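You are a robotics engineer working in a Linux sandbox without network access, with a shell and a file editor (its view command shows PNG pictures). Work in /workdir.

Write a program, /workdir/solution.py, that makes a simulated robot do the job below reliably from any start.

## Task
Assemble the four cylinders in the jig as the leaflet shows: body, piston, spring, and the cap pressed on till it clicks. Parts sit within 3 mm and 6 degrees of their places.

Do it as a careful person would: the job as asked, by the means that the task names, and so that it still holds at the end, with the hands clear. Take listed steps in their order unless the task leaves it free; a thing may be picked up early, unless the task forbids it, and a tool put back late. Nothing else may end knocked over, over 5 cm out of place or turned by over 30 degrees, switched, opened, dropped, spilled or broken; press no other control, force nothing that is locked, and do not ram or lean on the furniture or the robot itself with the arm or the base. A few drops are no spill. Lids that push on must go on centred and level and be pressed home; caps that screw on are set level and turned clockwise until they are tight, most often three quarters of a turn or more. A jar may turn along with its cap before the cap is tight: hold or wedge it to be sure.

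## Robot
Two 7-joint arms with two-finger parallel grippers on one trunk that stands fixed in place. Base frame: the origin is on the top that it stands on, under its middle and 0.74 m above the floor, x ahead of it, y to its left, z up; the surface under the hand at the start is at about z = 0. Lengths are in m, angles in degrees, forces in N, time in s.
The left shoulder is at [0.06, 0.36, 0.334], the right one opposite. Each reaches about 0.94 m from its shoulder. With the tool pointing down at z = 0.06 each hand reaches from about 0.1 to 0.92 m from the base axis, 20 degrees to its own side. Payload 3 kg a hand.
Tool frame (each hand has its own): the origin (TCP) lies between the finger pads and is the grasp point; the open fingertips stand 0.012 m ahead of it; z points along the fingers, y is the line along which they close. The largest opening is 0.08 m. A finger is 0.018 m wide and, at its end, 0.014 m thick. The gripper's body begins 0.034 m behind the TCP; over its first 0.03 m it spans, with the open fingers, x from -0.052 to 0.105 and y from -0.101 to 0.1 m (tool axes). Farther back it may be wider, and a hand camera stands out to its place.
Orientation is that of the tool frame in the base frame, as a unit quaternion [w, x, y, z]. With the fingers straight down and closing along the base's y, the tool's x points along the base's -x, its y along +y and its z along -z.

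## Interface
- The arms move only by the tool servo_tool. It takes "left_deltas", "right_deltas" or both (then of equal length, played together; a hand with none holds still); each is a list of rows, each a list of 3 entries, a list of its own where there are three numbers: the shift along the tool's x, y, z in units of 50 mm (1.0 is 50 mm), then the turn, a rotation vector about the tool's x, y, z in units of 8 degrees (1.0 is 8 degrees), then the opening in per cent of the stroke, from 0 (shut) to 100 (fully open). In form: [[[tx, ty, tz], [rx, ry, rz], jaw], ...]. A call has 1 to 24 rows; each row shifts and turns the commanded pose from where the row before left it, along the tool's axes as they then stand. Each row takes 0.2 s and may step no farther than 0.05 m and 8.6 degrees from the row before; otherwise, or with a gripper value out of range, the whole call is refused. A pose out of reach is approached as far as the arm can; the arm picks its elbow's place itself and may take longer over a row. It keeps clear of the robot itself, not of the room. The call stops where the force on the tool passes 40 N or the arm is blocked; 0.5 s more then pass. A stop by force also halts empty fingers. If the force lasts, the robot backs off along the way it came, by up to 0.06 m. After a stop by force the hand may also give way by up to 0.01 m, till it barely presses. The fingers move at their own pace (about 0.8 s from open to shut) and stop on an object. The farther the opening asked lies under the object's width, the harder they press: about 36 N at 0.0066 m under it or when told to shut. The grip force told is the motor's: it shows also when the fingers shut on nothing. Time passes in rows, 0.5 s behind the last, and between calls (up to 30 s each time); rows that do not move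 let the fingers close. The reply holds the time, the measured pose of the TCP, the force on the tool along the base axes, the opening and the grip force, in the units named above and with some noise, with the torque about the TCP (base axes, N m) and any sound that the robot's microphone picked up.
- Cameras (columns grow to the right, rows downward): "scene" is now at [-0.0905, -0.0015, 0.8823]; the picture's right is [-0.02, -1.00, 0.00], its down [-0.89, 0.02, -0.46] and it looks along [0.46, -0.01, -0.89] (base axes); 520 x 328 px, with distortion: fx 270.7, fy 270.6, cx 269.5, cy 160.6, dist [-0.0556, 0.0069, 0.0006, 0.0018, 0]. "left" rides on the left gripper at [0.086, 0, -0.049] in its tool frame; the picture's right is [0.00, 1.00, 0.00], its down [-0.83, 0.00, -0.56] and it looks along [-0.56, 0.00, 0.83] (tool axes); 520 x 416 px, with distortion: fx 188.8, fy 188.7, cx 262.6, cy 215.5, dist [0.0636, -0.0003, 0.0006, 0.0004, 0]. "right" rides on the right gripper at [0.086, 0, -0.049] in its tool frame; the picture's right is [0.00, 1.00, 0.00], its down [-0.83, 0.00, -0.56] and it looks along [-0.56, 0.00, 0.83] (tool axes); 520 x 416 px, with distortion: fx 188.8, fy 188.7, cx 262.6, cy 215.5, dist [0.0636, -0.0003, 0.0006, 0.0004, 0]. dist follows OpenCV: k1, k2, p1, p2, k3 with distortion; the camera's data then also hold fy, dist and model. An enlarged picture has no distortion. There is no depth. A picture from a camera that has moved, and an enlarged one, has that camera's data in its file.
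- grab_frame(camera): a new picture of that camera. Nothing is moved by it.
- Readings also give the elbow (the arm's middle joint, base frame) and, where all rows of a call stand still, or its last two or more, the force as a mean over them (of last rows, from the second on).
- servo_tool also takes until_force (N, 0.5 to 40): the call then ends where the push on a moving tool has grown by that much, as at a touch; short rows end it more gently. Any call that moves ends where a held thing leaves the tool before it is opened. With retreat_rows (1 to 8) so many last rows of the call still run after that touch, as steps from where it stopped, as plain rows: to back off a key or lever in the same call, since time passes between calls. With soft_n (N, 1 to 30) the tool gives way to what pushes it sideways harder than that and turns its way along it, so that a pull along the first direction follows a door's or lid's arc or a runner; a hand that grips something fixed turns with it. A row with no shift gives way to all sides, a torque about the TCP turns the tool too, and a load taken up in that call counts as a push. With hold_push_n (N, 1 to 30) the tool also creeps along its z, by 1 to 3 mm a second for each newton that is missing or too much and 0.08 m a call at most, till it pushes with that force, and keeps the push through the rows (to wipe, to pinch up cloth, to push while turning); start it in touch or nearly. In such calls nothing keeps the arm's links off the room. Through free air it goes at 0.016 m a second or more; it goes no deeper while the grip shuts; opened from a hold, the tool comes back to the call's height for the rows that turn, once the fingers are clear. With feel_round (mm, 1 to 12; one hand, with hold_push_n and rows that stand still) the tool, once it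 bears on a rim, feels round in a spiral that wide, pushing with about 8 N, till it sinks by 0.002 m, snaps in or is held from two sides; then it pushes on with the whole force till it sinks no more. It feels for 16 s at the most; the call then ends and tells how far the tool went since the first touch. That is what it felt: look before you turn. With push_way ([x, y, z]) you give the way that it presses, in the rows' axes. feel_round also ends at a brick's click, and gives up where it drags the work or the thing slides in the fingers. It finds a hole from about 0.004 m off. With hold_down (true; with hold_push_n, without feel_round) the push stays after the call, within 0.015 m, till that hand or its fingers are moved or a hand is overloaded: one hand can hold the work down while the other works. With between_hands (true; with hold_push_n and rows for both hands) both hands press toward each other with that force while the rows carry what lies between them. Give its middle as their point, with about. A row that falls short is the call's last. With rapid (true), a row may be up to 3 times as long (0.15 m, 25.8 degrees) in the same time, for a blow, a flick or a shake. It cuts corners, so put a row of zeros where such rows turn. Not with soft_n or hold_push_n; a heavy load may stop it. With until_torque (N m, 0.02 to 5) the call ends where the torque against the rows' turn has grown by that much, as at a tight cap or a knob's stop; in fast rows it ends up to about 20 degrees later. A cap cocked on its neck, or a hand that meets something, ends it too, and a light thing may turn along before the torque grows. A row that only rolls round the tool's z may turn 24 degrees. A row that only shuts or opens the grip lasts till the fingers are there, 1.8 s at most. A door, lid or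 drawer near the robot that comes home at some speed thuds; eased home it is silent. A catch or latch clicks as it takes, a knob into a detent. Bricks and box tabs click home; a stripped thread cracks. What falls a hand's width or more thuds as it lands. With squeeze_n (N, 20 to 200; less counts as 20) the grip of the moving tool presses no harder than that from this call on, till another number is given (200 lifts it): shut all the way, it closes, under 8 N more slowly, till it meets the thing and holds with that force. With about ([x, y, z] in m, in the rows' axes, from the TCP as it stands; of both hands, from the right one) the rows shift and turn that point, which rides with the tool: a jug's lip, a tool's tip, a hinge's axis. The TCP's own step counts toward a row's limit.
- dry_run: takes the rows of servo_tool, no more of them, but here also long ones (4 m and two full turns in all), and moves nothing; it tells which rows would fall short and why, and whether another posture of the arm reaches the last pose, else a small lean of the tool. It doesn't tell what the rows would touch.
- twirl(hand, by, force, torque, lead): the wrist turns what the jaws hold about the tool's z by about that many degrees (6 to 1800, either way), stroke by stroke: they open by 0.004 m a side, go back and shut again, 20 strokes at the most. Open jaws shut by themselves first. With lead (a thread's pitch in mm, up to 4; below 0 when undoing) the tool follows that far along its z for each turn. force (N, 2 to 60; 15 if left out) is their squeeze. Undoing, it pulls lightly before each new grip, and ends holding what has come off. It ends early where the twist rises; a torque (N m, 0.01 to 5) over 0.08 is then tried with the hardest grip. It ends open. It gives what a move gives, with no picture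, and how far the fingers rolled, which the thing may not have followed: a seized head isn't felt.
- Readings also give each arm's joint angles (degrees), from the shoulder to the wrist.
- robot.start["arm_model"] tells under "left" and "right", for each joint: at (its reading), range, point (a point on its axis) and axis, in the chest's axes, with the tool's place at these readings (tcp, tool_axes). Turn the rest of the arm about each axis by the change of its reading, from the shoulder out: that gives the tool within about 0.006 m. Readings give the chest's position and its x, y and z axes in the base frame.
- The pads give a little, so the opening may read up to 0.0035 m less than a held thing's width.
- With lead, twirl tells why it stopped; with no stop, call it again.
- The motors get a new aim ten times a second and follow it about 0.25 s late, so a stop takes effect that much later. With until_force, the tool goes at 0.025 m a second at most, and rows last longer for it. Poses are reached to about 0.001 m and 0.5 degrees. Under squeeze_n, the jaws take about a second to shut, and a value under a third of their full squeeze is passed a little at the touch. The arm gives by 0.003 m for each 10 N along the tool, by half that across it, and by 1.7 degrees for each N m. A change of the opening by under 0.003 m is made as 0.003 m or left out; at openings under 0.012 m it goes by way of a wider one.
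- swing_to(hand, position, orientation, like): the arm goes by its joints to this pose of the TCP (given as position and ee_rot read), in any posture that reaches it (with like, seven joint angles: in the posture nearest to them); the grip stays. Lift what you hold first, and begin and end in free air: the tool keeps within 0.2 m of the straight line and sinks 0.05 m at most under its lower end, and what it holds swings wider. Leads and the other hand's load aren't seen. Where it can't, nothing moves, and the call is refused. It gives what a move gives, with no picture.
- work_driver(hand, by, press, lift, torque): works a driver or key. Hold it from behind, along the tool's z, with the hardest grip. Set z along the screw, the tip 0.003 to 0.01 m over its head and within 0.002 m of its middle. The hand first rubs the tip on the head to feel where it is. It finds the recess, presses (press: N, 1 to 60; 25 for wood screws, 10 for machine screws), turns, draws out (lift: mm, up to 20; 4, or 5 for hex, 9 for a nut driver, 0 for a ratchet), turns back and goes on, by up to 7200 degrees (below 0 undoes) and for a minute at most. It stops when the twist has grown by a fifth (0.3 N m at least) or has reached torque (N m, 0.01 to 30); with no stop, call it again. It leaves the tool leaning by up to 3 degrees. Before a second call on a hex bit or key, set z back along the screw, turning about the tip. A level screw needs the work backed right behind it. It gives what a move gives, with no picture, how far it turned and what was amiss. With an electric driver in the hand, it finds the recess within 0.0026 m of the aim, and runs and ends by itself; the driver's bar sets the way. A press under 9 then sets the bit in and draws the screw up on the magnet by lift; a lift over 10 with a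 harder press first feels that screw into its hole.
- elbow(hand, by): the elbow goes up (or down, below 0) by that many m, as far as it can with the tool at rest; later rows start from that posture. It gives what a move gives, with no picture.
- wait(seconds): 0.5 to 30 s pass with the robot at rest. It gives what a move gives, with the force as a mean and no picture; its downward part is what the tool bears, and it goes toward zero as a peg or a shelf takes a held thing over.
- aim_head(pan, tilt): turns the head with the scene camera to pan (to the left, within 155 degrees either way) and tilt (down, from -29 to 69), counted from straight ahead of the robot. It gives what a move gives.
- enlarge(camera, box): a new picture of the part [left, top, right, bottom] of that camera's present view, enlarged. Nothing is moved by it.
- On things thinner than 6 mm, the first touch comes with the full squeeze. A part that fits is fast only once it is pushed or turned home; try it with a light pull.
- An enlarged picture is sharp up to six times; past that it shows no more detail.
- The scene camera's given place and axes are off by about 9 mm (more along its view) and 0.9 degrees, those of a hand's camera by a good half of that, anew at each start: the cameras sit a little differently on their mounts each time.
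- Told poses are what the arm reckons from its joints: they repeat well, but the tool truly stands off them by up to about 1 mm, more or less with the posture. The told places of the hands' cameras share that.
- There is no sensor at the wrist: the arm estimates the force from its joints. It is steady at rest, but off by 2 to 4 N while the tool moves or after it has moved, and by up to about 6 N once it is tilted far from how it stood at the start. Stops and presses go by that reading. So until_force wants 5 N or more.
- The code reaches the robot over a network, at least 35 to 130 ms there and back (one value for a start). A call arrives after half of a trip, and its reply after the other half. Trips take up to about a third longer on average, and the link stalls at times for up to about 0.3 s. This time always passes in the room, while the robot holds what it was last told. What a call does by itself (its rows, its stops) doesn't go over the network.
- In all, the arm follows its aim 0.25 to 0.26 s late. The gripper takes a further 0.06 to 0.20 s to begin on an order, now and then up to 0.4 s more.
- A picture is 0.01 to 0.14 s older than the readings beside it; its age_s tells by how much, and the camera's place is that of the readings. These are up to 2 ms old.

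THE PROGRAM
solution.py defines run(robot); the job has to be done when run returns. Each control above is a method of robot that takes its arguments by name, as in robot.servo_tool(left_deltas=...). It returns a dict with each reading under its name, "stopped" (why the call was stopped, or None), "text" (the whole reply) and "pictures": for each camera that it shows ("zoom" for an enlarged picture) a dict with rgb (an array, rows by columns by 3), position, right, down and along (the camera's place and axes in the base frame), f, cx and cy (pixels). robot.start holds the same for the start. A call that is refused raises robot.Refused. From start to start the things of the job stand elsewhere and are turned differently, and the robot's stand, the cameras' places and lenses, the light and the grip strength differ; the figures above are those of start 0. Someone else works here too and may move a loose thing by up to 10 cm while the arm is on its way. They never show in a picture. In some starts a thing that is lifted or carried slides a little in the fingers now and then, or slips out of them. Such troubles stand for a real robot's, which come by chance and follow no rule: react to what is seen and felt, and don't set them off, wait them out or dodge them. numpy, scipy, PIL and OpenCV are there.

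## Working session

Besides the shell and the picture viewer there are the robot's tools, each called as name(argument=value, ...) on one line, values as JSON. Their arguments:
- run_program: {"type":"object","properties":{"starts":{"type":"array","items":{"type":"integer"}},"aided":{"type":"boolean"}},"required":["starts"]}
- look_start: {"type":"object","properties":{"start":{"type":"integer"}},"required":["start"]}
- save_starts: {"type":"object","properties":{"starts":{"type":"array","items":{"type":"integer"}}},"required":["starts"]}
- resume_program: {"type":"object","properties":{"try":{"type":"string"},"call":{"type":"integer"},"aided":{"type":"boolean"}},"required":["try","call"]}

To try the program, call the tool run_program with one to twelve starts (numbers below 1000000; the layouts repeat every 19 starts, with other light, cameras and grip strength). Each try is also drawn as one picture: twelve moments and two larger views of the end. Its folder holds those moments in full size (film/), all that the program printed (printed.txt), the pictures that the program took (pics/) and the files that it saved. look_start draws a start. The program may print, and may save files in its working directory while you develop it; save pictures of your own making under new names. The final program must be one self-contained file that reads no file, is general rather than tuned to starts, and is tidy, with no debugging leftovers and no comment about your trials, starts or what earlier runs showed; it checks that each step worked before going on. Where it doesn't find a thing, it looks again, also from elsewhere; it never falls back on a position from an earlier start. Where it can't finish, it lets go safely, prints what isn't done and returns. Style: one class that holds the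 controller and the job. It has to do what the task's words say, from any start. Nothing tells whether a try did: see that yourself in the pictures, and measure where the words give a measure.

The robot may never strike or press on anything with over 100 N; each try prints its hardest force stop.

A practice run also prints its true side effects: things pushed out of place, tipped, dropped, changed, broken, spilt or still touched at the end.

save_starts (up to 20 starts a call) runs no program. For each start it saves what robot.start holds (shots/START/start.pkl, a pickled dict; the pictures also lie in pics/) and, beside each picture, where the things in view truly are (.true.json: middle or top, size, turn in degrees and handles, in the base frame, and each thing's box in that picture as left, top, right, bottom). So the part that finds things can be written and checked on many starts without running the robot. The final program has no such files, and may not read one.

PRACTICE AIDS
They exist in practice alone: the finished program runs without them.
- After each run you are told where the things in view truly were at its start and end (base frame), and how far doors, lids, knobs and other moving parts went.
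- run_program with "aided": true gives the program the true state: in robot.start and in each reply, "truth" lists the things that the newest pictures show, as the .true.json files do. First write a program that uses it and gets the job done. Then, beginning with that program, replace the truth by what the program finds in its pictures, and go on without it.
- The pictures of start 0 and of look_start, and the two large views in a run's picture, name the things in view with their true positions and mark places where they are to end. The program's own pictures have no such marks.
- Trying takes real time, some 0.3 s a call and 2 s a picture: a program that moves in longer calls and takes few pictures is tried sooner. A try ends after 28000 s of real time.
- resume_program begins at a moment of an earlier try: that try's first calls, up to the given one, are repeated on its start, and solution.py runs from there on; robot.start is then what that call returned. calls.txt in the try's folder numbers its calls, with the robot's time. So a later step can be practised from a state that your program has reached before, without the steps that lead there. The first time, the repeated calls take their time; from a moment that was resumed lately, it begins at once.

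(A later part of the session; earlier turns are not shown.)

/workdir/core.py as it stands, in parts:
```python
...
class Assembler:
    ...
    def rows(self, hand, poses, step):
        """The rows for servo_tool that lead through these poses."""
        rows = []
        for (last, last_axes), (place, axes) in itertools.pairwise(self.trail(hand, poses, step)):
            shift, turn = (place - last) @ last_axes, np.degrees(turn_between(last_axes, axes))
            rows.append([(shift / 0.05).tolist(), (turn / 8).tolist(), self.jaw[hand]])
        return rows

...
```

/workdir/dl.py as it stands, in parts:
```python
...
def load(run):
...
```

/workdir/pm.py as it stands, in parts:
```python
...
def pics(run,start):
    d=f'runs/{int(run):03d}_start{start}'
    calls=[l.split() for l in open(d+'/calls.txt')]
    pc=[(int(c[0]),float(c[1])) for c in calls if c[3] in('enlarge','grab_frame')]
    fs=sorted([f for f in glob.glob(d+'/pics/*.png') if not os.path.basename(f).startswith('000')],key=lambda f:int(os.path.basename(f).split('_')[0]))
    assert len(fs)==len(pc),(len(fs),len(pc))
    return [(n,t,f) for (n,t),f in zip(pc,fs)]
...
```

run_program(starts=[300,301,302,303,304,305,306,307,308,309,310,311], aided=false)

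```text
start 300: the program ran to its end; ended at 839 s after 535 calls; force stops 0; side effects: none; picture: runs/043_start300/film.png
truly, at the start (base frame, m): black cylinder body middle [0.368, 0.28, 0.041], turned -90.0 degrees; small silver piston middle [0.385, -0.151, 0.024], turned -90.0 degrees; return spring middle [0.368, 0.073, 0.007], turned -92.0 degrees; red cylinder body middle [0.397, 0.395, 0.017], turned -105.0 degrees; large black piston middle [0.265, -0.151, 0.024], turned -90.0 degrees; return spring middle [0.39, -0.183, 0.011], turned -167.0 degrees; large black piston middle [0.445, -0.151, 0.024], turned -90.0 degrees; return spring middle [0.436, 0.209, 0.007], turned 90.0 degrees; black cylinder body middle [0.327, 0.414, 0.017], turned -105.0 degrees; small silver piston middle [0.325, -0.151, 0.024], turned -90.0 degrees; return spring middle [0.46, 0.048, 0.007], turned 86.0 degrees; blue end cap middle [0.253, -0.334, 0.01], turned -71.0 degrees; blue end cap middle [0.317, -0.312, 0.01], turned -71.0 degrees; blue end cap middle [0.382, -0.29, 0.01], turned -71.0 degrees; blue end cap middle [0.446, -0.269, 0.01], turned -71.0 degrees; pressure gauge middle [0.473, 0.537, 0.027], turned -90.0 degrees
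truly, at the end (base frame, m): black cylinder body middle [0.298, 0.183, 0.027], turned -91.0 degrees; small silver piston middle [0.299, -0.022, 0.037], turned -105.0 degrees; return spring middle [0.298, 0.182, 0.029], turned -92.0 degrees; red cylinder body middle [0.298, 0.114, 0.027], turned -75.0 degrees; silver cylinder body middle [0.298, 0.045, 0.027], turned -166.0 degrees; return spring middle [0.299, 0.115, 0.029], turned 60.0 degrees; black cylinder body middle [0.298, -0.022, 0.027], turned -164.0 degrees; return spring middle [0.299, -0.021, 0.029], turned -157.0 degrees; blue end cap middle [0.298, -0.022, 0.042], turned -116.0 degrees; blue end cap middle [0.298, 0.045, 0.043], turned -117.0 degrees; blue end cap middle [0.299, 0.113, 0.043], turned -42.0 degrees; blue end cap middle [0.299, 0.183, 0.043], turned -27.0 degrees

start 301: the program ran to its end; ended at 798 s after 508 calls; force stops 0; side effects: none; picture: runs/043_start301/film.png
truly, at the start (base frame, m): black cylinder body middle [0.378, 0.233, 0.041], turned -92.0 degrees; small silver piston middle [0.39, -0.166, 0.024], turned -89.0 degrees; return spring middle [0.576, 0.326, 0.007], turned 121.0 degrees; red cylinder body middle [0.404, 0.365, 0.017], turned -92.0 degrees; large black piston middle [0.27, -0.168, 0.024], turned -89.0 degrees; return spring middle [0.486, 0.034, 0.007], turned -40.0 degrees; silver cylinder body middle [0.261, 0.37, 0.017], turned -92.0 degrees; large black piston middle [0.45, -0.165, 0.024], turned -89.0 degrees; return spring middle [0.377, 0.106, 0.007], turned 100.0 degrees; black cylinder body middle [0.333, 0.368, 0.017], turned -92.0 degrees; small silver piston middle [0.33, -0.167, 0.024], turned -89.0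 degrees; blue end cap middle [0.284, -0.309, 0.01], turned -102.0 degrees; blue end cap middle [0.35, -0.323, 0.01], turned -102.0 degrees; blue end cap middle [0.417, -0.337, 0.01], turned -102.0 degrees; blue end cap middle [0.483, -0.352, 0.01], turned -102.0 degrees; leaflet middle [0.642, -0.03, 0.133], turned -90.0 degrees
truly, at the end (base frame, m): black cylinder body middle [0.298, 0.132, 0.027], turned -106.0 degrees; small silver piston middle [0.298, -0.073, 0.037], turned -90.0 degrees; return spring middle [0.298, -0.073, 0.029], turned 60.0 degrees; red cylinder body middle [0.298, 0.064, 0.027], turned -32.0 degrees; return spring middle [0.298, -0.004, 0.029], turned -25.0 degrees; silver cylinder body middle [0.298, -0.004, 0.027], turned -62.0 degrees; large black piston middle [0.298, -0.004, 0.037], turned -119.0 degrees; return spring middle [0.3, 0.132, 0.029], turned 87.0 degrees; black cylinder body middle [0.298, -0.072, 0.027], turned 43.0 degrees; return spring middle [0.298, 0.064, 0.029], turned -63.0 degrees; blue end cap middle [0.298, 0.132, 0.043], turned 77.0 degrees; blue end cap middle [0.298, 0.063, 0.043], turned -87.0 degrees; blue end cap middle [0.298, -0.005, 0.043], turned -57.0 degrees; blue end cap middle [0.298, -0.073, 0.043], turned -103.0 degrees

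start 302: the program ran to its end; ended at 797 s after 509 calls; force stops 0; side effects: none; picture: runs/043_start302/film.png
truly, at the start (base frame, m): black cylinder body middle [0.377, 0.178, 0.041], turned -95.0 degrees; small silver piston middle [0.372, -0.211, 0.024], turned -76.0 degrees; red cylinder body middle [0.394, 0.329, 0.017], turned -84.0 degrees; large black piston middle [0.255, -0.239, 0.024], turned -76.0 degrees; silver cylinder body middle [0.251, 0.315, 0.017], turned -84.0 degrees; large black piston middle [0.43, -0.197, 0.024], turned -76.0 degrees; return spring middle [0.484, 0.092, 0.007], turned 16.0 degrees; black cylinder body middle [0.323, 0.322, 0.017], turned -84.0 degrees; small silver piston middle [0.313, -0.225, 0.024], turned -76.0 degrees; blue end cap middle [0.349, -0.402, 0.01], turned -80.0 degrees; blue end cap middle [0.416, -0.391, 0.01], turned -80.0 degrees; blue end cap middle [0.483, -0.38, 0.01], turned -80.0 degrees; blue end cap middle [0.551, -0.368, 0.01], turned -80.0 degrees; leaflet middle [0.642, -0.078, 0.133], turned -91.0 degrees; pressure gauge middle [0.473, 0.437, 0.027], turned -90.0 degrees; green air coupling middle [0.473, 0.493, 0.027], turned -90.0 degrees
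truly, at the end (base frame, m): black cylinder body middle [0.298, 0.082, 0.027], turned -96.0 degrees; small silver piston middle [0.297, 0.081, 0.037], turned -47.0 degrees; return spring middle [0.299, 0.012, 0.029], turned 127.0 degrees; red cylinder body middle [0.298, 0.014, 0.027], turned -86.0 degrees; return spring middle [0.297, 0.081, 0.029], turned -32.0 degrees; silver cylinder body middle [0.298, -0.054, 0.027], turned -83.0 degrees; large black piston middle [0.298, 0.013, 0.037], turned -31.0 degrees; return spring middle [0.299, -0.054, 0.029], turned 21.0 degrees; black cylinder body middle [0.298, -0.122, 0.027], turned -56.0 degrees; small silver piston middle [0.299, -0.122, 0.037], turned -85.0 degrees; return spring middle [0.299, -0.122, 0.029], turned -14.0 degrees; blue end cap middle [0.297, 0.082, 0.043], turned -5.0 degrees; blue end cap middle [0.298, 0.014, 0.043], turned 40.0 degrees; blue end cap middle [0.299, -0.054, 0.043], turned -36.0 degrees; blue end cap middle [0.299, -0.122, 0.043], turned 55.0 degrees

start 303: the program ran to its end; ended at 867 s after 533 calls; force stops 0; side effects: none; picture: runs/043_start303/film.png
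truly, at the start (base frame, m): black cylinder body middle [0.368, 0.18, 0.041], turned -90.0 degrees; small silver piston middle [0.352, -0.233, 0.024], turned -99.0 degrees; return spring middle [0.502, 0.07, 0.007], turned -101.0 degrees; red cylinder body middle [0.433, 0.293, 0.017], turned -85.0 degrees; large black piston middle [0.233, -0.215, 0.024], turned -99.0 degrees; return spring middle [0.373, 0.257, 0.01], turned -168.0 degrees; silver cylinder body middle [0.29, 0.282, 0.017], turned -85.0 degrees; large black piston middle [0.411, -0.242, 0.024], turned -99.0 degrees; black cylinder body middle [0.362, 0.287, 0.017], turned -85.0 degrees; small silver piston middle [0.292, -0.224, 0.024], turned -99.0 degrees; blue end cap middle [0.334, -0.387, 0.01], turned -83.0 degrees; blue end cap middle [0.401, -0.379, 0.01], turned -83.0 degrees; blue end cap middle [0.469, -0.371, 0.01], turned -83.0 degrees; blue end cap middle [0.537, -0.363, 0.01], turned -83.0 degrees; leaflet middle [0.642, -0.08, 0.133], turned -90.0 degrees; pressure gauge middle [0.473, 0.437, 0.027], turned -90.0 degrees
truly, at the end (base frame, m): black cylinder body middle [0.298, 0.082, 0.027], turned -89.0 degrees; small silver piston middle [0.299, -0.122, 0.037], turned -115.0 degrees; return spring middle [0.297, 0.083, 0.029], turned -71.0 degrees; red cylinder body middle [0.298, 0.014, 0.027], turned -116.0 degrees; return spring middle [0.298, -0.122, 0.029], turned -157.0 degrees; silver cylinder body middle [0.298, -0.054, 0.027], turned -86.0 degrees; large black piston middle [0.298, -0.055, 0.037], turned -100.0 degrees; return spring middle [0.297, -0.056, 0.029], turned 70.0 degrees; black cylinder body middle [0.299, -0.122, 0.027], turned -86.0 degrees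; return spring middle [0.298, 0.016, 0.029], turned 168.0 degrees; blue end cap middle [0.298, 0.082, 0.043], turned -167.0 degrees; blue end cap middle [0.299, 0.014, 0.043], turned 170.0 degrees; blue end cap middle [0.299, -0.055, 0.043], turned -83.0 degrees; blue end cap middle [0.299, -0.122, 0.042], turned 66.0 degrees

start 304: the program ran to its end; ended at 813 s after 517 calls; force stops 0; side effects: none; picture: runs/043_start304/film.png
truly, at the start (base frame, m): black cylinder body middle [0.368, 0.18, 0.041], turned -90.0 degrees; small silver piston middle [0.397, -0.223, 0.024], turned -91.0 degrees; return spring middle [0.39, 0.07, 0.007], turned 67.0 degrees; red cylinder body middle [0.431, 0.343, 0.017], turned -89.0 degrees; large black piston middle [0.277, -0.22, 0.024], turned -91.0 degrees; return spring middle [0.521, -0.101, 0.007], turned -16.0 degrees; silver cylinder body middle [0.287, 0.341, 0.017], turned -89.0 degrees; large black piston middle [0.457, -0.225, 0.024], turned -91.0 degrees; return spring middle [0.389, 0.241, 0.007], turned -171.0 degrees; black cylinder body middle [0.359, 0.342, 0.017], turned -89.0 degrees; small silver piston middle [0.337, -0.222, 0.024], turned -91.0 degrees; return spring middle [0.512, 0.03, 0.007], turned 144.0 degrees; blue end cap middle [0.219, -0.415, 0.01], turned -87.0 degrees; blue end cap middle [0.287, -0.412, 0.01], turned -87.0 degrees; blue end cap middle [0.355, -0.408, 0.01], turned -87.0 degrees; blue end cap middle [0.423, -0.405, 0.01], turned -87.0 degrees
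truly, at the end (base frame, m): black cylinder body middle [0.298, 0.081, 0.027], turned -136.0 degrees; small silver piston middle [0.298, -0.122, 0.037], turned -91.0 degrees; return spring middle [0.298, -0.122, 0.029], turned -23.0 degrees; red cylinder body middle [0.298, 0.014, 0.027], turned -73.0 degrees; return spring middle [0.299, -0.055, 0.029], turned -46.0 degrees; silver cylinder body middle [0.298, -0.054, 0.027], turned 74.0 degrees; large black piston middle [0.298, -0.054, 0.037], turned -122.0 degrees; return spring middle [0.298, 0.082, 0.029], turned 130.0 degrees; black cylinder body middle [0.298, -0.122, 0.027], turned -45.0 degrees; small silver piston middle [0.297, 0.081, 0.037], turned -60.0 degrees; return spring middle [0.298, 0.014, 0.029], turned 83.0 degrees; blue end cap middle [0.298, -0.054, 0.042], turned -116.0 degrees; blue end cap middle [0.299, 0.014, 0.043], turned 78.0 degrees; blue end cap middle [0.298, 0.081, 0.043], turned 107.0 degrees; blue end cap middle [0.298, -0.122, 0.043], turned -102.0 degrees

start 305: the program ran to its end; ended at 894 s after 552 calls; force stops 0; side effects: none; picture: runs/043_start305/film.png
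truly, at the start (base frame, m): black cylinder body middle [0.368, 0.28, 0.041], turned -90.0 degrees; small silver piston middle [0.357, -0.155, 0.024], turned -89.0 degrees; red cylinder body middle [0.533, 0.422, 0.017], turned -74.0 degrees; large black piston middle [0.237, -0.157, 0.024], turned -89.0 degrees; return spring middle [0.515, 0.033, 0.007], turned 80.0 degrees; silver cylinder body middle [0.394, 0.381, 0.017], turned -74.0 degrees; large black piston middle [0.417, -0.154, 0.024], turned -89.0 degrees; black cylinder body middle [0.464, 0.402, 0.017], turned -74.0 degrees; small silver piston middle [0.297, -0.156, 0.024], turned -89.0 degrees; blue end cap middle [0.183, -0.272, 0.01], turned -92.0 degrees; blue end cap middle [0.251, -0.275, 0.01], turned -92.0 degrees; blue end cap middle [0.319, -0.278, 0.01], turned -92.0 degrees; blue end cap middle [0.387, -0.281, 0.01], turned -92.0 degrees; leaflet middle [0.649, 0.011, 0.133], turned -89.0 degrees; pressure gauge middle [0.473, 0.537, 0.027], turned -90.0 degrees; green air coupling middle [0.473, 0.593, 0.027], turned -90.0 degrees
truly, at the end (base frame, m): black cylinder body middle [0.298, 0.182, 0.027], turned -105.0 degrees; small silver piston middle [0.297, -0.021, 0.037], turned -104.0 degrees; red cylinder body middle [0.298, 0.114, 0.027], turned -134.0 degrees; return spring middle [0.299, 0.113, 0.029], turned -100.0 degrees; silver cylinder body middle [0.298, 0.046, 0.027], turned -134.0 degrees; black cylinder body middle [0.298, -0.021, 0.027], turned -164.0 degrees; blue end cap middle [0.298, 0.046, 0.043], turned -44.0 degrees; blue end cap middle [0.299, 0.182, 0.043], turned -47.0 degrees; blue end cap middle [0.298, 0.115, 0.043], turned -47.0 degrees; blue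 end cap middle [0.298, -0.021, 0.043], turned -47.0 degrees

start 306: the program ran to its end; ended at 902 s after 552 calls; force stops 0; side effects: none; picture: runs/043_start306/film.png
truly, at the start (base frame, m): black cylinder body middle [0.368, -0.02, 0.041], turned -90.0 degrees; small silver piston middle [0.428, -0.44, 0.024], turned -89.0 degrees; red cylinder body middle [0.405, 0.116, 0.017], turned -91.0 degrees; large black piston middle [0.308, -0.442, 0.024], turned -89.0 degrees; silver cylinder body middle [0.261, 0.118, 0.017], turned -91.0 degrees; large black piston middle [0.488, -0.44, 0.024], turned -89.0 degrees; return spring middle [0.483, -0.168, 0.007], turned 33.0 degrees; black cylinder body middle [0.333, 0.117, 0.017], turned -91.0 degrees; small silver piston middle [0.368, -0.441, 0.024], turned -89.0 degrees; return spring middle [0.507, -0.661, 0.007], turned 70.0 degrees; blue end cap middle [0.299, -0.569, 0.01], turned -98.0 degrees; blue end cap middle [0.366, -0.578, 0.01], turned -98.0 degrees; blue end cap middle [0.434, -0.587, 0.01], turned -98.0 degrees; leaflet middle [0.648, -0.296, 0.133], turned -91.0 degrees; spring holder middle [0.413, -0.22, 0.009], turned -90.0 degrees; long green tray middle [0.398, -0.441, 0.005], turned -89.0 degrees
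truly, at the end (base frame, m): black cylinder body middle [0.298, -0.119, 0.027], turned -106.0 degrees; small silver piston middle [0.298, -0.322, 0.037], turned -59.0 degrees; return spring middle [0.299, -0.322, 0.029], turned 113.0 degrees; red cylinder body middle [0.298, -0.186, 0.027], turned -89.0 degrees; return spring middle [0.297, -0.12, 0.029], turned -146.0 degrees; silver cylinder body middle [0.298, -0.254, 0.027], turned -166.0 degrees; return spring middle [0.298, -0.188, 0.029], turned 5.0 degrees; black cylinder body middle [0.298, -0.322, 0.027], turned -60.0 degrees; blue end cap middle [0.297, -0.119, 0.043], turned 7.0 degrees; blue end cap middle [0.298, -0.186, 0.043], turned -23.0 degrees; blue end cap middle [0.298, -0.254, 0.043], turned -39.0 degrees; blue end cap middle [0.298, -0.322, 0.042], turned -67.0 degrees

start 307: the program ran to its end; ended at 1045 s after 608 calls; force stops 0; side effects: none; picture: runs/043_start307/film.png
truly, at the start (base frame, m): black cylinder body middle [0.368, 0.18, 0.041], turned -90.0 degrees; small silver piston middle [0.318, -0.262, 0.024], turned -98.0 degrees; return spring middle [0.49, 0.386, 0.007], turned -73.0 degrees; red cylinder body middle [0.406, 0.308, 0.017], turned -96.0 degrees; large black piston middle [0.2, -0.244, 0.024], turned -98.0 degrees; silver cylinder body middle [0.262, 0.323, 0.017], turned -96.0 degrees; large black piston middle [0.378, -0.27, 0.024], turned -98.0 degrees; return spring middle [0.464, -0.088, 0.007], turned -82.0 degrees; black cylinder body middle [0.334, 0.315, 0.017], turned -96.0 degrees; small silver piston middle [0.259, -0.253, 0.024], turned -98.0 degrees; blue end cap middle [0.272, -0.403, 0.01], turned -93.0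 degrees; blue end cap middle [0.34, -0.407, 0.01], turned -93.0 degrees; blue end cap middle [0.408, -0.411, 0.01], turned -93.0 degrees; blue end cap middle [0.476, -0.415, 0.01], turned -93.0 degrees; leaflet middle [0.642, -0.08, 0.133], turned -90.0 degrees; pressure gauge middle [0.473, 0.437, 0.027], turned -90.0 degrees
truly, at the end (base frame, m): black cylinder body middle [0.298, 0.082, 0.027], turned -75.0 degrees; small silver piston middle [0.298, -0.122, 0.037], turned -105.0 degrees; return spring middle [0.297, -0.122, 0.029], turned 157.0 degrees; red cylinder body middle [0.298, 0.014, 0.027], turned -171.0 degrees; return spring middle [0.297, 0.013, 0.029], turned -13.0 degrees; silver cylinder body middle [0.298, -0.053, 0.027], turned -79.0 degrees; return spring middle [0.297, -0.052, 0.029], turned -110.0 degrees; black cylinder body middle [0.297, -0.122, 0.027], turned -51.0 degrees; return spring middle [0.3, 0.082, 0.029], turned -8.0 degrees; blue end cap middle [0.299, 0.082, 0.043], turned -137.0 degrees; blue end cap middle [0.298, 0.014, 0.042], turned 177.0 degrees; blue end cap middle [0.298, -0.122, 0.043], turned 71.0 degrees; blue end cap middle [0.298, -0.053, 0.043], turned -3.0 degrees

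start 308: the program ran to its end; ended at 803 s after 506 calls; force stops 0; side effects: none; picture: runs/043_start308/film.png
truly, at the start (base frame, m): black cylinder body middle [0.368, 0.23, 0.041], turned -90.0 degrees; small silver piston middle [0.346, -0.186, 0.024], turned -85.0 degrees; red cylinder body middle [0.361, 0.339, 0.017], turned -108.0 degrees; large black piston middle [0.227, -0.196, 0.024], turned -85.0 degrees; return spring middle [0.506, 0.133, 0.007], turned 158.0 degrees; silver cylinder body middle [0.223, 0.382, 0.017], turned -108.0 degrees; large black piston middle [0.406, -0.181, 0.024], turned -85.0 degrees; black cylinder body middle [0.292, 0.36, 0.017], turned -108.0 degrees; small silver piston middle [0.287, -0.191, 0.024], turned -85.0 degrees; return spring middle [0.446, -0.216, 0.017], turned -48.0 degrees; blue end cap middle [0.286, -0.318, 0.01], turned -101.0 degrees; blue end cap middle [0.352, -0.331, 0.01], turned -101.0 degrees; blue end cap middle [0.419, -0.344, 0.01], turned -101.0 degrees; blue end cap middle [0.486, -0.357, 0.01], turned -101.0 degrees; leaflet middle [0.647, -0.027, 0.133], turned -91.0 degrees; pressure gauge middle [0.473, 0.487, 0.027], turned -90.0 degrees
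truly, at the end (base frame, m): black cylinder body middle [0.298, 0.132, 0.027], turned -75.0 degrees; return spring middle [0.298, 0.066, 0.029], turned 9.0 degrees; red cylinder body middle [0.298, 0.064, 0.027], turned -92.0 degrees; return spring middle [0.299, -0.004, 0.029], turned 147.0 degrees; silver cylinder body middle [0.298, -0.004, 0.027], turned -77.0 degrees; large black piston middle [0.299, -0.005, 0.037], turned -70.0 degrees; return spring middle [0.297, 0.131, 0.029], turned 158.0 degrees; black cylinder body middle [0.298, -0.072, 0.027], turned -77.0 degrees; small silver piston middle [0.298, -0.071, 0.037], turned -70.0 degrees; blue end cap middle [0.298, 0.133, 0.043], turned -162.0 degrees; blue end cap middle [0.298, 0.064, 0.043], turned -161.0 degrees; blue end cap middle [0.298, -0.005, 0.043], turned -93.0 degrees; blue end cap middle [0.298, -0.072, 0.043], turned -11.0 degrees

start 309: the program ran to its end; ended at 905 s after 556 calls; force stops 0; side effects: none; picture: runs/043_start309/film.png
truly, at the start (base frame, m): black cylinder body middle [0.388, 0.181, 0.043], turned 93.0 degrees; small silver piston middle [0.404, -0.262, 0.024], turned -90.0 degrees; red cylinder body middle [0.469, 0.305, 0.017], turned -80.0 degrees; large black piston middle [0.284, -0.261, 0.024], turned -90.0 degrees; return spring middle [0.484, -0.006, 0.007], turned 131.0 degrees; silver cylinder body middle [0.327, 0.28, 0.017], turned -80.0 degrees; large black piston middle [0.464, -0.262, 0.024], turned -90.0 degrees; return spring middle [0.575, -0.365, 0.007], turned 88.0 degrees; black cylinder body middle [0.398, 0.292, 0.017], turned -80.0 degrees; small silver piston middle [0.344, -0.261, 0.024], turned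 -90.0 degrees; blue end cap middle [0.316, -0.39, 0.01], turned -89.0 degrees; blue end cap middle [0.384, -0.389, 0.01], turned -89.0 degrees; blue end cap middle [0.452, -0.387, 0.01], turned -89.0 degrees; blue end cap middle [0.52, -0.386, 0.01], turned -89.0 degrees; leaflet middle [0.642, -0.08, 0.133], turned -90.0 degrees; pressure gauge middle [0.473, 0.437, 0.027], turned -90.0 degrees
truly, at the end (base frame, m): black cylinder body middle [0.298, 0.082, 0.027], turned 104.0 degrees; small silver piston middle [0.298, -0.121, 0.037], turned -90.0 degrees; return spring middle [0.297, 0.082, 0.029], turned 137.0 degrees; red cylinder body middle [0.298, 0.014, 0.027], turned -35.0 degrees; return spring middle [0.297, 0.015, 0.029], turned 85.0 degrees; silver cylinder body middle [0.298, -0.055, 0.027], turned -65.0 degrees; large black piston middle [0.298, -0.055, 0.037], turned -59.0 degrees; black cylinder body middle [0.298, -0.122, 0.027], turned -110.0 degrees; blue end cap middle [0.298, 0.082, 0.043], turned -149.0 degrees; blue end cap middle [0.298, 0.014, 0.043], turned -60.0 degrees; blue end cap middle [0.298, -0.055, 0.043], turned -29.0 degrees; blue end cap middle [0.298, -0.122, 0.043], turned -14.0 degrees

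start 310: the program ran to its end; ended at 850 s after 530 calls; force stops 0; side effects: none; picture: runs/043_start310/film.png
truly, at the start (base frame, m): black cylinder body middle [0.375, 0.281, 0.041], turned -85.0 degrees; small silver piston middle [0.339, -0.136, 0.024], turned -80.0 degrees; red cylinder body middle [0.443, 0.42, 0.017], turned -68.0 degrees; large black piston middle [0.221, -0.157, 0.024], turned -80.0 degrees; return spring middle [0.515, 0.184, 0.007], turned -172.0 degrees; silver cylinder body middle [0.31, 0.367, 0.017], turned -68.0 degrees; large black piston middle [0.398, -0.126, 0.024], turned -80.0 degrees; return spring middle [0.467, -0.059, 0.007], turned -96.0 degrees; black cylinder body middle [0.377, 0.393, 0.017], turned -68.0 degrees; small silver piston middle [0.28, -0.146, 0.024], turned -80.0 degrees; blue end cap middle [0.232, -0.309, 0.01], turned -81.0 degrees; blue end cap middle [0.299, -0.298, 0.01], turned -81.0 degrees; blue end cap middle [0.367, -0.287, 0.01], turned -81.0 degrees; blue end cap middle [0.434, -0.276, 0.01], turned -81.0 degrees; leaflet middle [0.646, 0.026, 0.133], turned -92.0 degrees; pressure gauge middle [0.473, 0.537, 0.027], turned -90.0 degrees
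truly, at the end (base frame, m): black cylinder body middle [0.298, 0.182, 0.027], turned -84.0 degrees; red cylinder body middle [0.298, 0.114, 0.027], turned -135.0 degrees; return spring middle [0.298, 0.114, 0.029], turned 23.0 degrees; silver cylinder body middle [0.299, 0.046, 0.027], turned -24.0 degrees; return spring middle [0.299, 0.045, 0.029], turned -97.0 degrees; black cylinder body middle [0.298, -0.022, 0.027], turned -38.0 degrees; small silver piston middle [0.298, -0.021, 0.037], turned -74.0 degrees; return spring middle [0.297, 0.182, 0.029], turned 52.0 degrees; blue end cap middle [0.298, -0.021, 0.043], turned -70.0 degrees; blue end cap middle [0.298, 0.115, 0.043], turned -96.0 degrees; blue end cap middle [0.298, 0.182, 0.043], turned 116.0 degrees; blue end cap middle [0.299, 0.046, 0.043], turned -21.0 degrees

start 311: the program ran to its end; ended at 850 s after 524 calls; force stops 1, the hardest at 40 N; side effects: none; picture: runs/043_start311/film.png
truly, at the start (base frame, m): black cylinder body middle [0.368, 0.18, 0.041], turned -90.0 degrees; small silver piston middle [0.33, -0.215, 0.024], turned -84.0 degrees; red cylinder body middle [0.458, 0.327, 0.017], turned -90.0 degrees; large black piston middle [0.211, -0.227, 0.024], turned -84.0 degrees; return spring middle [0.536, 0.281, 0.007], turned -65.0 degrees; silver cylinder body middle [0.314, 0.327, 0.017], turned -90.0 degrees; large black piston middle [0.39, -0.21, 0.024], turned -84.0 degrees; black cylinder body middle [0.386, 0.327, 0.017], turned -90.0 degrees; small silver piston middle [0.271, -0.221, 0.024], turned -84.0 degrees; blue end cap middle [0.288, -0.359, 0.01], turned -91.0 degrees; blue end cap middle [0.356, -0.36, 0.01], turned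 -91.0 degrees; blue end cap middle [0.424, -0.362, 0.01], turned -91.0 degrees; blue end cap middle [0.492, -0.363, 0.01], turned -91.0 degrees; leaflet middle [0.634, -0.082, 0.133], turned -89.0 degrees; pressure gauge middle [0.473, 0.437, 0.027], turned -90.0 degrees; green air coupling middle [0.473, 0.493, 0.027], turned -90.0 degrees
truly, at the end (base frame, m): black cylinder body middle [0.298, 0.082, 0.027], turned -90.0 degrees; return spring middle [0.297, 0.014, 0.029], turned 162.0 degrees; red cylinder body middle [0.298, 0.014, 0.027], turned -147.0 degrees; return spring middle [0.298, -0.122, 0.029], turned -97.0 degrees; silver cylinder body middle [0.298, -0.054, 0.027], turned 60.0 degrees; large black piston middle [0.298, 0.014, 0.037], turned -54.0 degrees; return spring middle [0.298, 0.081, 0.029], turned -53.0 degrees; black cylinder body middle [0.298, -0.122, 0.027], turned 75.0 degrees; small silver piston middle [0.298, -0.122, 0.037], turned -55.0 degrees; blue end cap middle [0.298, 0.082, 0.042], turned -106.0 degrees; blue end cap middle [0.298, 0.014, 0.043], turned -43.0 degrees; blue end cap middle [0.299, -0.054, 0.043], turned -166.0 degrees; blue end cap middle [0.298, -0.122, 0.043], turned 178.0 degrees
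```

```bash
cd /workdir && for s in 300 301 302 303 304 305 306 307 308 309 310 311; do echo "== $s: $(wc -c < runs/043_start$s/printed.txt) bytes"; cat runs/043_start$s/printed.txt | head -5; done; ls runs/043_start311; ls runs/043_start311/film; ls runs/043_start311/pics | tail -30; head -5 runs/043_start311/calls.txt; grep -n -i "limit\|block\|stopp" runs/043_start311/calls.txt | cut -c1-260 | head -40; cat pm.py
```

```text
== 300: 0 bytes
== 301: 0 bytes
== 302: 0 bytes
== 303: 0 bytes
== 304: 0 bytes
== 305: 0 bytes
== 306: 0 bytes
== 307: 0 bytes
== 308: 0 bytes
== 309: 0 bytes
== 310: 0 bytes
== 311: 0 bytes
calls.txt
film
film.png
pics
printed.txt
solution.py
00_0s.png
01_29s.png
02_52s.png
03_89s.png
04_154s.png
05_215s.png
06_270s.png
07_372s.png
08_513s.png
09_668s.png
10_741s.png
11_850s.png
473_zoom.json
473_zoom.png
484_zoom.json
484_zoom.png
486_zoom.json
486_zoom.png
492_zoom.json
492_zoom.png
495_zoom.json
495_zoom.png
507_zoom.json
507_zoom.png
516_zoom.json
516_zoom.png
518_zoom.json
518_zoom.png
524_zoom.json
524_zoom.png
527_zoom.json
527_zoom.png
540_zoom.json
540_zoom.png
551_zoom.json
551_zoom.png
553_zoom.json
553_zoom.png
560_zoom.json
560_zoom.png
563_zoom.json
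563_zoom.png
1 2.6 s servo_tool
2 5.7 s servo_tool
3 5.8 s grab_frame
4 11.5 s servo_tool
5 13.1 s servo_tool
import sys,glob,json,cv2,numpy as np,os
def pics(run,start):
    d=f'runs/{int(run):03d}_start{start}'
    calls=[l.split() for l in open(d+'/calls.txt')]
    pc=[(int(c[0]),float(c[1])) for c in calls if c[3] in('enlarge','grab_frame')]
    fs=sorted([f for f in glob.glob(d+'/pics/*.png') if not os.path.basename(f).startswith('000')],key=lambda f:int(os.path.basename(f).split('_')[0]))
    assert len(fs)==len(pc),(len(fs),len(pc))
    return [(n,t,f) for (n,t),f in zip(pc,fs)]
if __name__=='__main__':
    run,start,a,b=sys.argv[1:5]; cols=int(sys.argv[5]) if len(sys.argv)>5 else 4; w=1280//cols
    ims=[]
    for n,t,f in pics(run,start):
        if int(a)<=n<=int(b):
            im=cv2.imread(f); j=json.load(open(f[:-3]+'json'))
            s=w/max(im.shape[:2]); im=cv2.resize(im,None,fx=s,fy=s,interpolation=cv2.INTER_AREA); c=np.zeros((w,w,3),np.uint8); c[:im.shape[0],:im.shape[1]]=im[:w,:w]
            cv2.putText(c,f"#{n} {t:.0f}s {np.round(np.array(j['position'])*1e3).astype(int).tolist()}",(2,12),0,0.42,(0,255,255),1); ims.append(c)
    while len(ims)%cols: ims.append(np.zeros_like(ims[0]))
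    cv2.imwrite('o.png',np.vstack([np.hstack(ims[i:i+cols]) for i in range(0,len(ims),cols)]))
```

View /workdir/runs/043_start311/film.png

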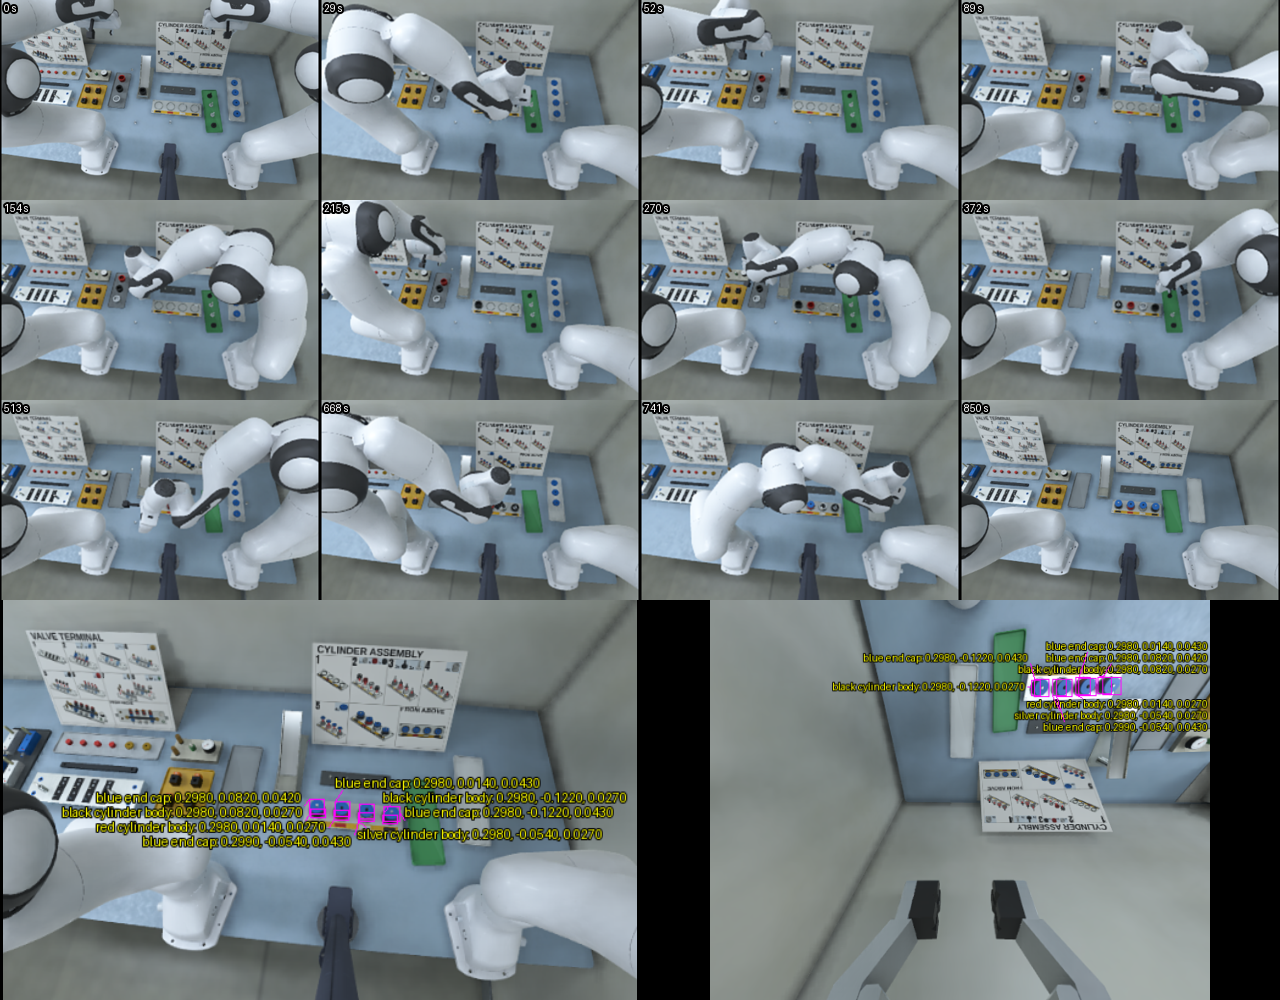

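```bash
cd /workdir && cat > chk.py <<'EOF'
import sys,json,cv2,numpy as np
from pm import pics
run=sys.argv[1]; rows=[]
for start in sys.argv[2:]:
    P=pics(run,start); keep=[]
    # close views straight down on the jig's row, from the end: two for each cap (before it is set, before it is pressed)
    for n,t,f in P[::-1]:
        j=json.load(open(f[:-3]+'json')); im=cv2.imread(f)
        p=np.array(j['position']); a=np.array(j['along'])
        h,w=im.shape[:2]
        d=a+np.array(j['right'])*(w/2-j['cx'])/j['f']+np.array(j['down'])*(h/2-j['cy'])/j['f']
        hit=p+d*(0.035-p[2])/d[2]
        if abs(hit[0]-0.298)<0.015 and p[2]>0.165:
            c=im[h//2-h//6:h//2+h//6,w//2-w//6:w//2+w//6].reshape(-1,3).astype(float)
            b,g,r=np.median(c,0)
            if not b>1.6*r and all(abs(hit[1]-k[0])>0.03 for k in keep): keep.append((hit[1],n,im))
        if len(keep)==4: break
    ims=[]
    for y,n,im in sorted(keep,key=lambda k:-k[0]):
        h,w=im.shape[:2]; s=min(h,w)*3//8
        c=cv2.resize(im[h//2-s:h//2+s,w//2-s:w//2+s],(160,160),interpolation=cv2.INTER_AREA)
        cv2.putText(c,f"{start} #{n}",(2,12),0,0.42,(0,255,255),1); ims.append(c)
    while len(ims)<4: ims.append(np.zeros((160,160,3),np.uint8))
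    rows.append(np.hstack(ims))
if len(rows)%2: rows.append(rows[0]*0)
cv2.imwrite('o.png',np.vstack([np.hstack(rows[i:i+2]) for i in range(0,len(rows),2)]))
EOF
python3 chk.py 43 300 301 302 303 304 305 306 307 308 309 310 311; cat dev/probe.py; cat dev/trace.py | head -80; cat dev/log.py
```

```text
def run(robot):
    s = robot.start
    print([l for l in s['text'].split('\n') if l.startswith(('stop', 'left_pos', 'left_ee', 'left_ft', 'left_op', 'right_pos', 'right_ee', 'right_ft', 'right_op'))], s['stopped'])
    for cam in ('left', 'right', 'scene'):
        r = robot.grab_frame(camera=cam)
        print([(t['name'], t['centre'], t['tilt'], t['yaw']) for t in r['truth'] if 'spring' in t['name'] or 'leaf' in t['name']])
    robot.enlarge(camera='scene', box=[130, 50, 300, 160])
SLIP = 0


NAMES={'black cylinder body':'black body','red cylinder body':'red body','silver cylinder body':'silver body','small silver piston':'silver piston','large black piston':'black piston','return spring':'spring','blue end cap':'cap'}
def short(x):
    if isinstance(x, SimpleNamespace) and hasattr(x, 'section'):
        return f"<{x.name} {np.round(x.place*1e3,1).tolist()} ax{np.round(x.axis,2).tolist()}>"
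    if isinstance(x, np.ndarray) and x.shape == (3, 3):
        return f"R(yaw {azimuth(np.cross(x[:,1],UP)):.0f} tilt {np.degrees(np.arcsin(x[2,0])):.0f})"
    if isinstance(x, np.ndarray) and x.shape == (7,): return 'q' + str(np.round(np.degrees(x)).astype(int).tolist())
    if isinstance(x, np.ndarray) and x.shape == (3,): return str(np.round(x * 1e3, 1).tolist())
    if isinstance(x, (list, tuple)): return '[' + (', '.join(map(short, x)) if len(x) < 6 else f'{len(x)} items') + ']'
    if isinstance(x, float): return f'{x:.4f}'
    return str(x)[:30]


def run(robot):
    R = (Slipping if SLIP else Logged)(robot); a = Assembler(R); R.a = a; depth = [0]
    def plain(x):
        if isinstance(x, SimpleNamespace): return x if hasattr(x, 'section') else None
        if isinstance(x, (list, tuple)): return [plain(y) for y in x] if len(x) < 20 else None
        return x if isinstance(x, (str, float, int, bool, np.ndarray, np.bool_)) else None
    def vs_truth(th):
        c = [t for t in R.truth if NAMES.get(t['name']) == th.name]
        if not c: return ''
        t = min(c, key=lambda t: np.linalg.norm(t['centre'] - middle_of(th)))
        return f" | off truth {np.round((middle_of(th) - t['centre']) * 1e3, 1).tolist()} tilt {t['tilt']}"
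    def wrap(name, quiet=False):
        f = getattr(a, name)
        def g(*args, **kw):
            tag, n0 = R.tag, R.n; R.tag = name; depth[0] += 1; t0 = time.process_time()
            given = copy.deepcopy(plain(list(args))); text = short(list(args)) if name not in ('plan_grasp', 'calibrate') else ''
            before = copy.deepcopy(a.held); count = len(a.parts)
            try: out = f(*args, **kw)
            except Exception:
                traceback.print_exc(file=sys.stdout); raise
            finally: depth[0] -= 1; R.tag = tag
            more = ''
            if name == 'measure' and out: more = vs_truth(out[0])
            if name in ('line_up', 'grip', 'pick'):
                h = out if name == 'pick' else args[0] if name == 'line_up' else args[1]
                more = f" held {short(a.held[h])} holds {a.holds(h)}" + (vs_truth(carried(a.held[h], *a.pose(h))) if a.held[h] and name == 'line_up' else '')
                if name == 'line_up': text = ''; more += f" was {short(before[h])} shift {short(out - a.seats[args[1]].place)}"
            if name == 'lower': text = ''; more = f" F={a.state[args[0] + '_ft_force']}"
            if name in ('add_part', 'press', 'search_seats'): more = f" stacks {[len(s) for s in a.stacks]} clicked {sorted(a.clicked)}"
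            if name == 'search_all': more = f' missing {[n for n in PARTS if a.missing(n)]}'
            if name == 'examine': more = ' ' + short(a.parts[-1]) + vs_truth(a.parts[-1]) if len(a.parts) > count else ' nothing'
            if name == 'search_lost': more = ' found' if len(a.parts) > count else ' NOT FOUND' if a.missing(args[0]) else ''
            if name == 'put_down': more = f' held {short(before[args[0]])} tilt {righting_tilt(before[args[0]]):.0f} lean {lean_left(before[args[0]]):.0f} at {short(a.last_seen)}'
            if name == 'calibrate': R.note(hand=args[0], mount=a.mount[args[0]], jig=a.jig[args[0]])
            if name == 'survey':
                R.note(bench=a.bench.astype(np.float16), parts=a.parts); print('wanted', [w[0] for w in a.wanted], 'missing', {n: a.missing(n) for n in PARTS if a.missing(n)})
            R.note(call=name, n0=n0, args=given, out=plain(out), held=before, stacks=copy.deepcopy(a.stacks), seats=copy.deepcopy(a.seats), parts=copy.deepcopy(a.parts))
            if not quiet or not out:
                print('  ' * depth[0] + f"#{n0}-{R.n} t={R.last['time']:.0f} cpu{time.process_time() - t0:.1f} {name}{text} -> {short(out) if name != 'calibrate' else len(out)}{more}", flush=True)
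            if name in EVENTS and (name != 'measure' or not out) or 'NOT F' in more or 'nothing' in more or name == 'grip' and not a.holds(args[1]):
                events.append(f"{name[:8]}@{n0}")
            return out
        setattr(a, name, g)
    events = []; EVENTS = 'search_all measure put_down ease_off pass_over'.split()
    for name in 'pass_over survey calibrate search_lost examine search_all measure plan_grasp lower pick grip line_up put_down insert leave_on search_seats press add_part ease_off'.split(): wrap(name)
    for name in 'travel look_down come_over scan'.split(): wrap(name, True)
    out = open('trace.txt', 'w'); real = sys.stdout; sys.stdout = out
    try:
        if 'flip_some' in globals(): a.assemble = lambda: flip_some(a, R)
        a.work()
    except Exception:
        traceback.print_exc(file=out); traceback.print_exc(file=real)
    finally:
        sys.stdout = real; out.close()
    print(*[l for l in open('trace.txt') if l.startswith(('Not done', 'Stopped', 'While'))], end='')
    for e in vars(R).get('slips', []): print('  slip', *e)
    print('stacks', [len(s) for s in a.stacks], 'pressed', sorted(a.pressed), 'calls', R.n, 'pics', R.pics, 'time', R.last['time'], 'bumps', sum(map(len, a.bumps.values())), *events)


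import copy, pickle, sys, time, traceback
np.set_printoptions(precision=4, suppress=True, linewidth=200)


class Logged:
    def __init__(self, robot):
        self._r = robot; self.start = robot.start; self.Refused = robot.Refused
        self.tag = ''; self.last = robot.start; self.n = 0; self.truth = []; self.out = open('log.pkl', 'wb'); self.verbose = False
        self.t0 = time.time(); self.pics = 0

    def note(self, **kw):
        pickle.dump(dict(note=True, n=self.n, **kw), self.out); self.out.flush()

    def __getattr__(self, name):
        def call(**kw):
            self.n += 1
            try:
                r = getattr(self._r, name)(**kw)
            except self.Refused as e:
                print(f'  #{self.n} {name} REFUSED {e}'); raise
            if name == 'dry_run':
                return r
            if r.get('truth') is not None and r.get('pictures'):
                self.truth = r['truth']
            if 'left_position' in r:
                self.last = r
                pickle.dump(dict(reply=True, n=self.n, what=name, state={a: b for a, b in r.items() if a not in ('pictures', 'arm_model', 'truth')}), self.out)
                extra = [l for l in r['text'].split('\n') if not l.startswith(('left', 'right', 'chest', 'head', 'time', 'truth', 'stops so far', 'hardest press'))]
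                h = kw.get('hand') or ('left' if 'left_deltas' in kw else 'right')
                if r['stopped'] or extra or self.verbose:
                    print(f'  #{self.n} {name} t={r["time"]} {h} p={r[h+"_position"]} F={r[h+"_ft_force"]} op={r[h+"_opening"]}/{r[h+"_grip_force"]} q={np.round(r[h+"_joint angles"])} stop={str(r["stopped"])[:70]} {[e[:200] for e in extra if not e.startswith("stopped in row")]}')
            for k, p in (r.get('pictures') or {}).items():
                self.pics += 1
                p = dict(p); p['rgb'] = cv2.imencode('.png', np.asarray(p['rgb']))[1]
                pickle.dump(dict(n=self.n, tag=self.tag, cam=kw.get('camera'), box=kw.get('box'), pic=p, truth=r.get('truth'),
                                 state={a: b for a, b in self.last.items() if a not in ('pictures', 'text', 'arm_model', 'truth')}), self.out)
                self.out.flush()
            return r
        return call


class Slipping(Logged):
    """Fault injection: opens the fingers at a random moment of some carries."""
    def __init__(self, robot):
        super().__init__(robot); self.slips = []; self.due = None; self.was = False; self.watch = None; self.count = {}
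        self.rng = np.random.default_rng(int(abs(robot.start['left_position'][0]) * 1e4) + SLIP)

    def look(self, name, kw):
        r = Logged.__getattr__(self, name)(**kw)
        if self.watch and r.get('truth'):
            name, p, before, e = self.watch
            c = [t for t in r['truth'] if NAMES.get(t['name']) == name and np.linalg.norm(np.array(t['centre'])[:2] - p[:2]) < 0.25
                 and all(np.linalg.norm(np.array(t['centre']) - b) > 0.008 for b in before)]
            if c:
                t = min(c, key=lambda t: np.linalg.norm(np.array(t['centre'])[:2] - p[:2]))
                e += ['->', np.round(np.array(t['centre']) * 1e3).astype(int).tolist(), 'tilt', t['tilt']]; self.watch = None
        return r

    def enlarge(self, **kw): return self.look('enlarge', kw)

    def servo_tool(self, **kw):
        real = Logged.__getattr__(self, 'servo_tool'); a = self.a
        h = 'left' if 'left_deltas' in kw else 'right'; rows = kw[h + '_deltas']
        holding = a.holds(h) and a.jaw[h] == 0 and 'squeeze_n' not in kw
        if holding and not self.was:
            name = a.held[h].name; key = (name, sum(map(len, a.stacks)))
            self.due = self.last['time'] + self.rng.uniform(1.0, 5.5) if self.rng.random() < 0.5 and key not in self.count and self.tag == 'grip' else None
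            self.count[key] = 1
        self.was = holding
        ends = self.last['time'] + np.cumsum([max(0.2, np.linalg.norm(r[0]) * 2 * ('until_force' in kw)) for r in rows])
        if not holding or self.due is None or ends[-1] + 0.9 < self.due or 'hold_push_n' in kw:
            return real(**kw)
        k = min(int(np.searchsorted(ends, self.due)), len(rows) - 1); k = k if ends[k] > self.due else int(self.rng.integers(len(rows)))
        self.due = None; held = a.held[h]; wide = (held.width + 0.006) / 0.0008
        new = rows[:k] + [[r[0], r[1], wide] for r in rows[k:k + 3]]
        real(**dict(kw, **{h + '_deltas': new}))
        r = dict(real(**{h + '_deltas': [[[0, 0, 0], [0, 0, 0], 0]] * 2}))
        r['stopped'] = 'the held thing left the tool'; p = np.array(r[h + '_position'])
        e = [f'#{self.n}', held.name, self.tag, np.round(p * 1e3).astype(int).tolist()]; self.slips.append(e)
        self.watch = (held.name, p, [middle_of(t) for t in a.parts + sum(a.stacks, [])], e); print('SLIP', *e)
        return r
```

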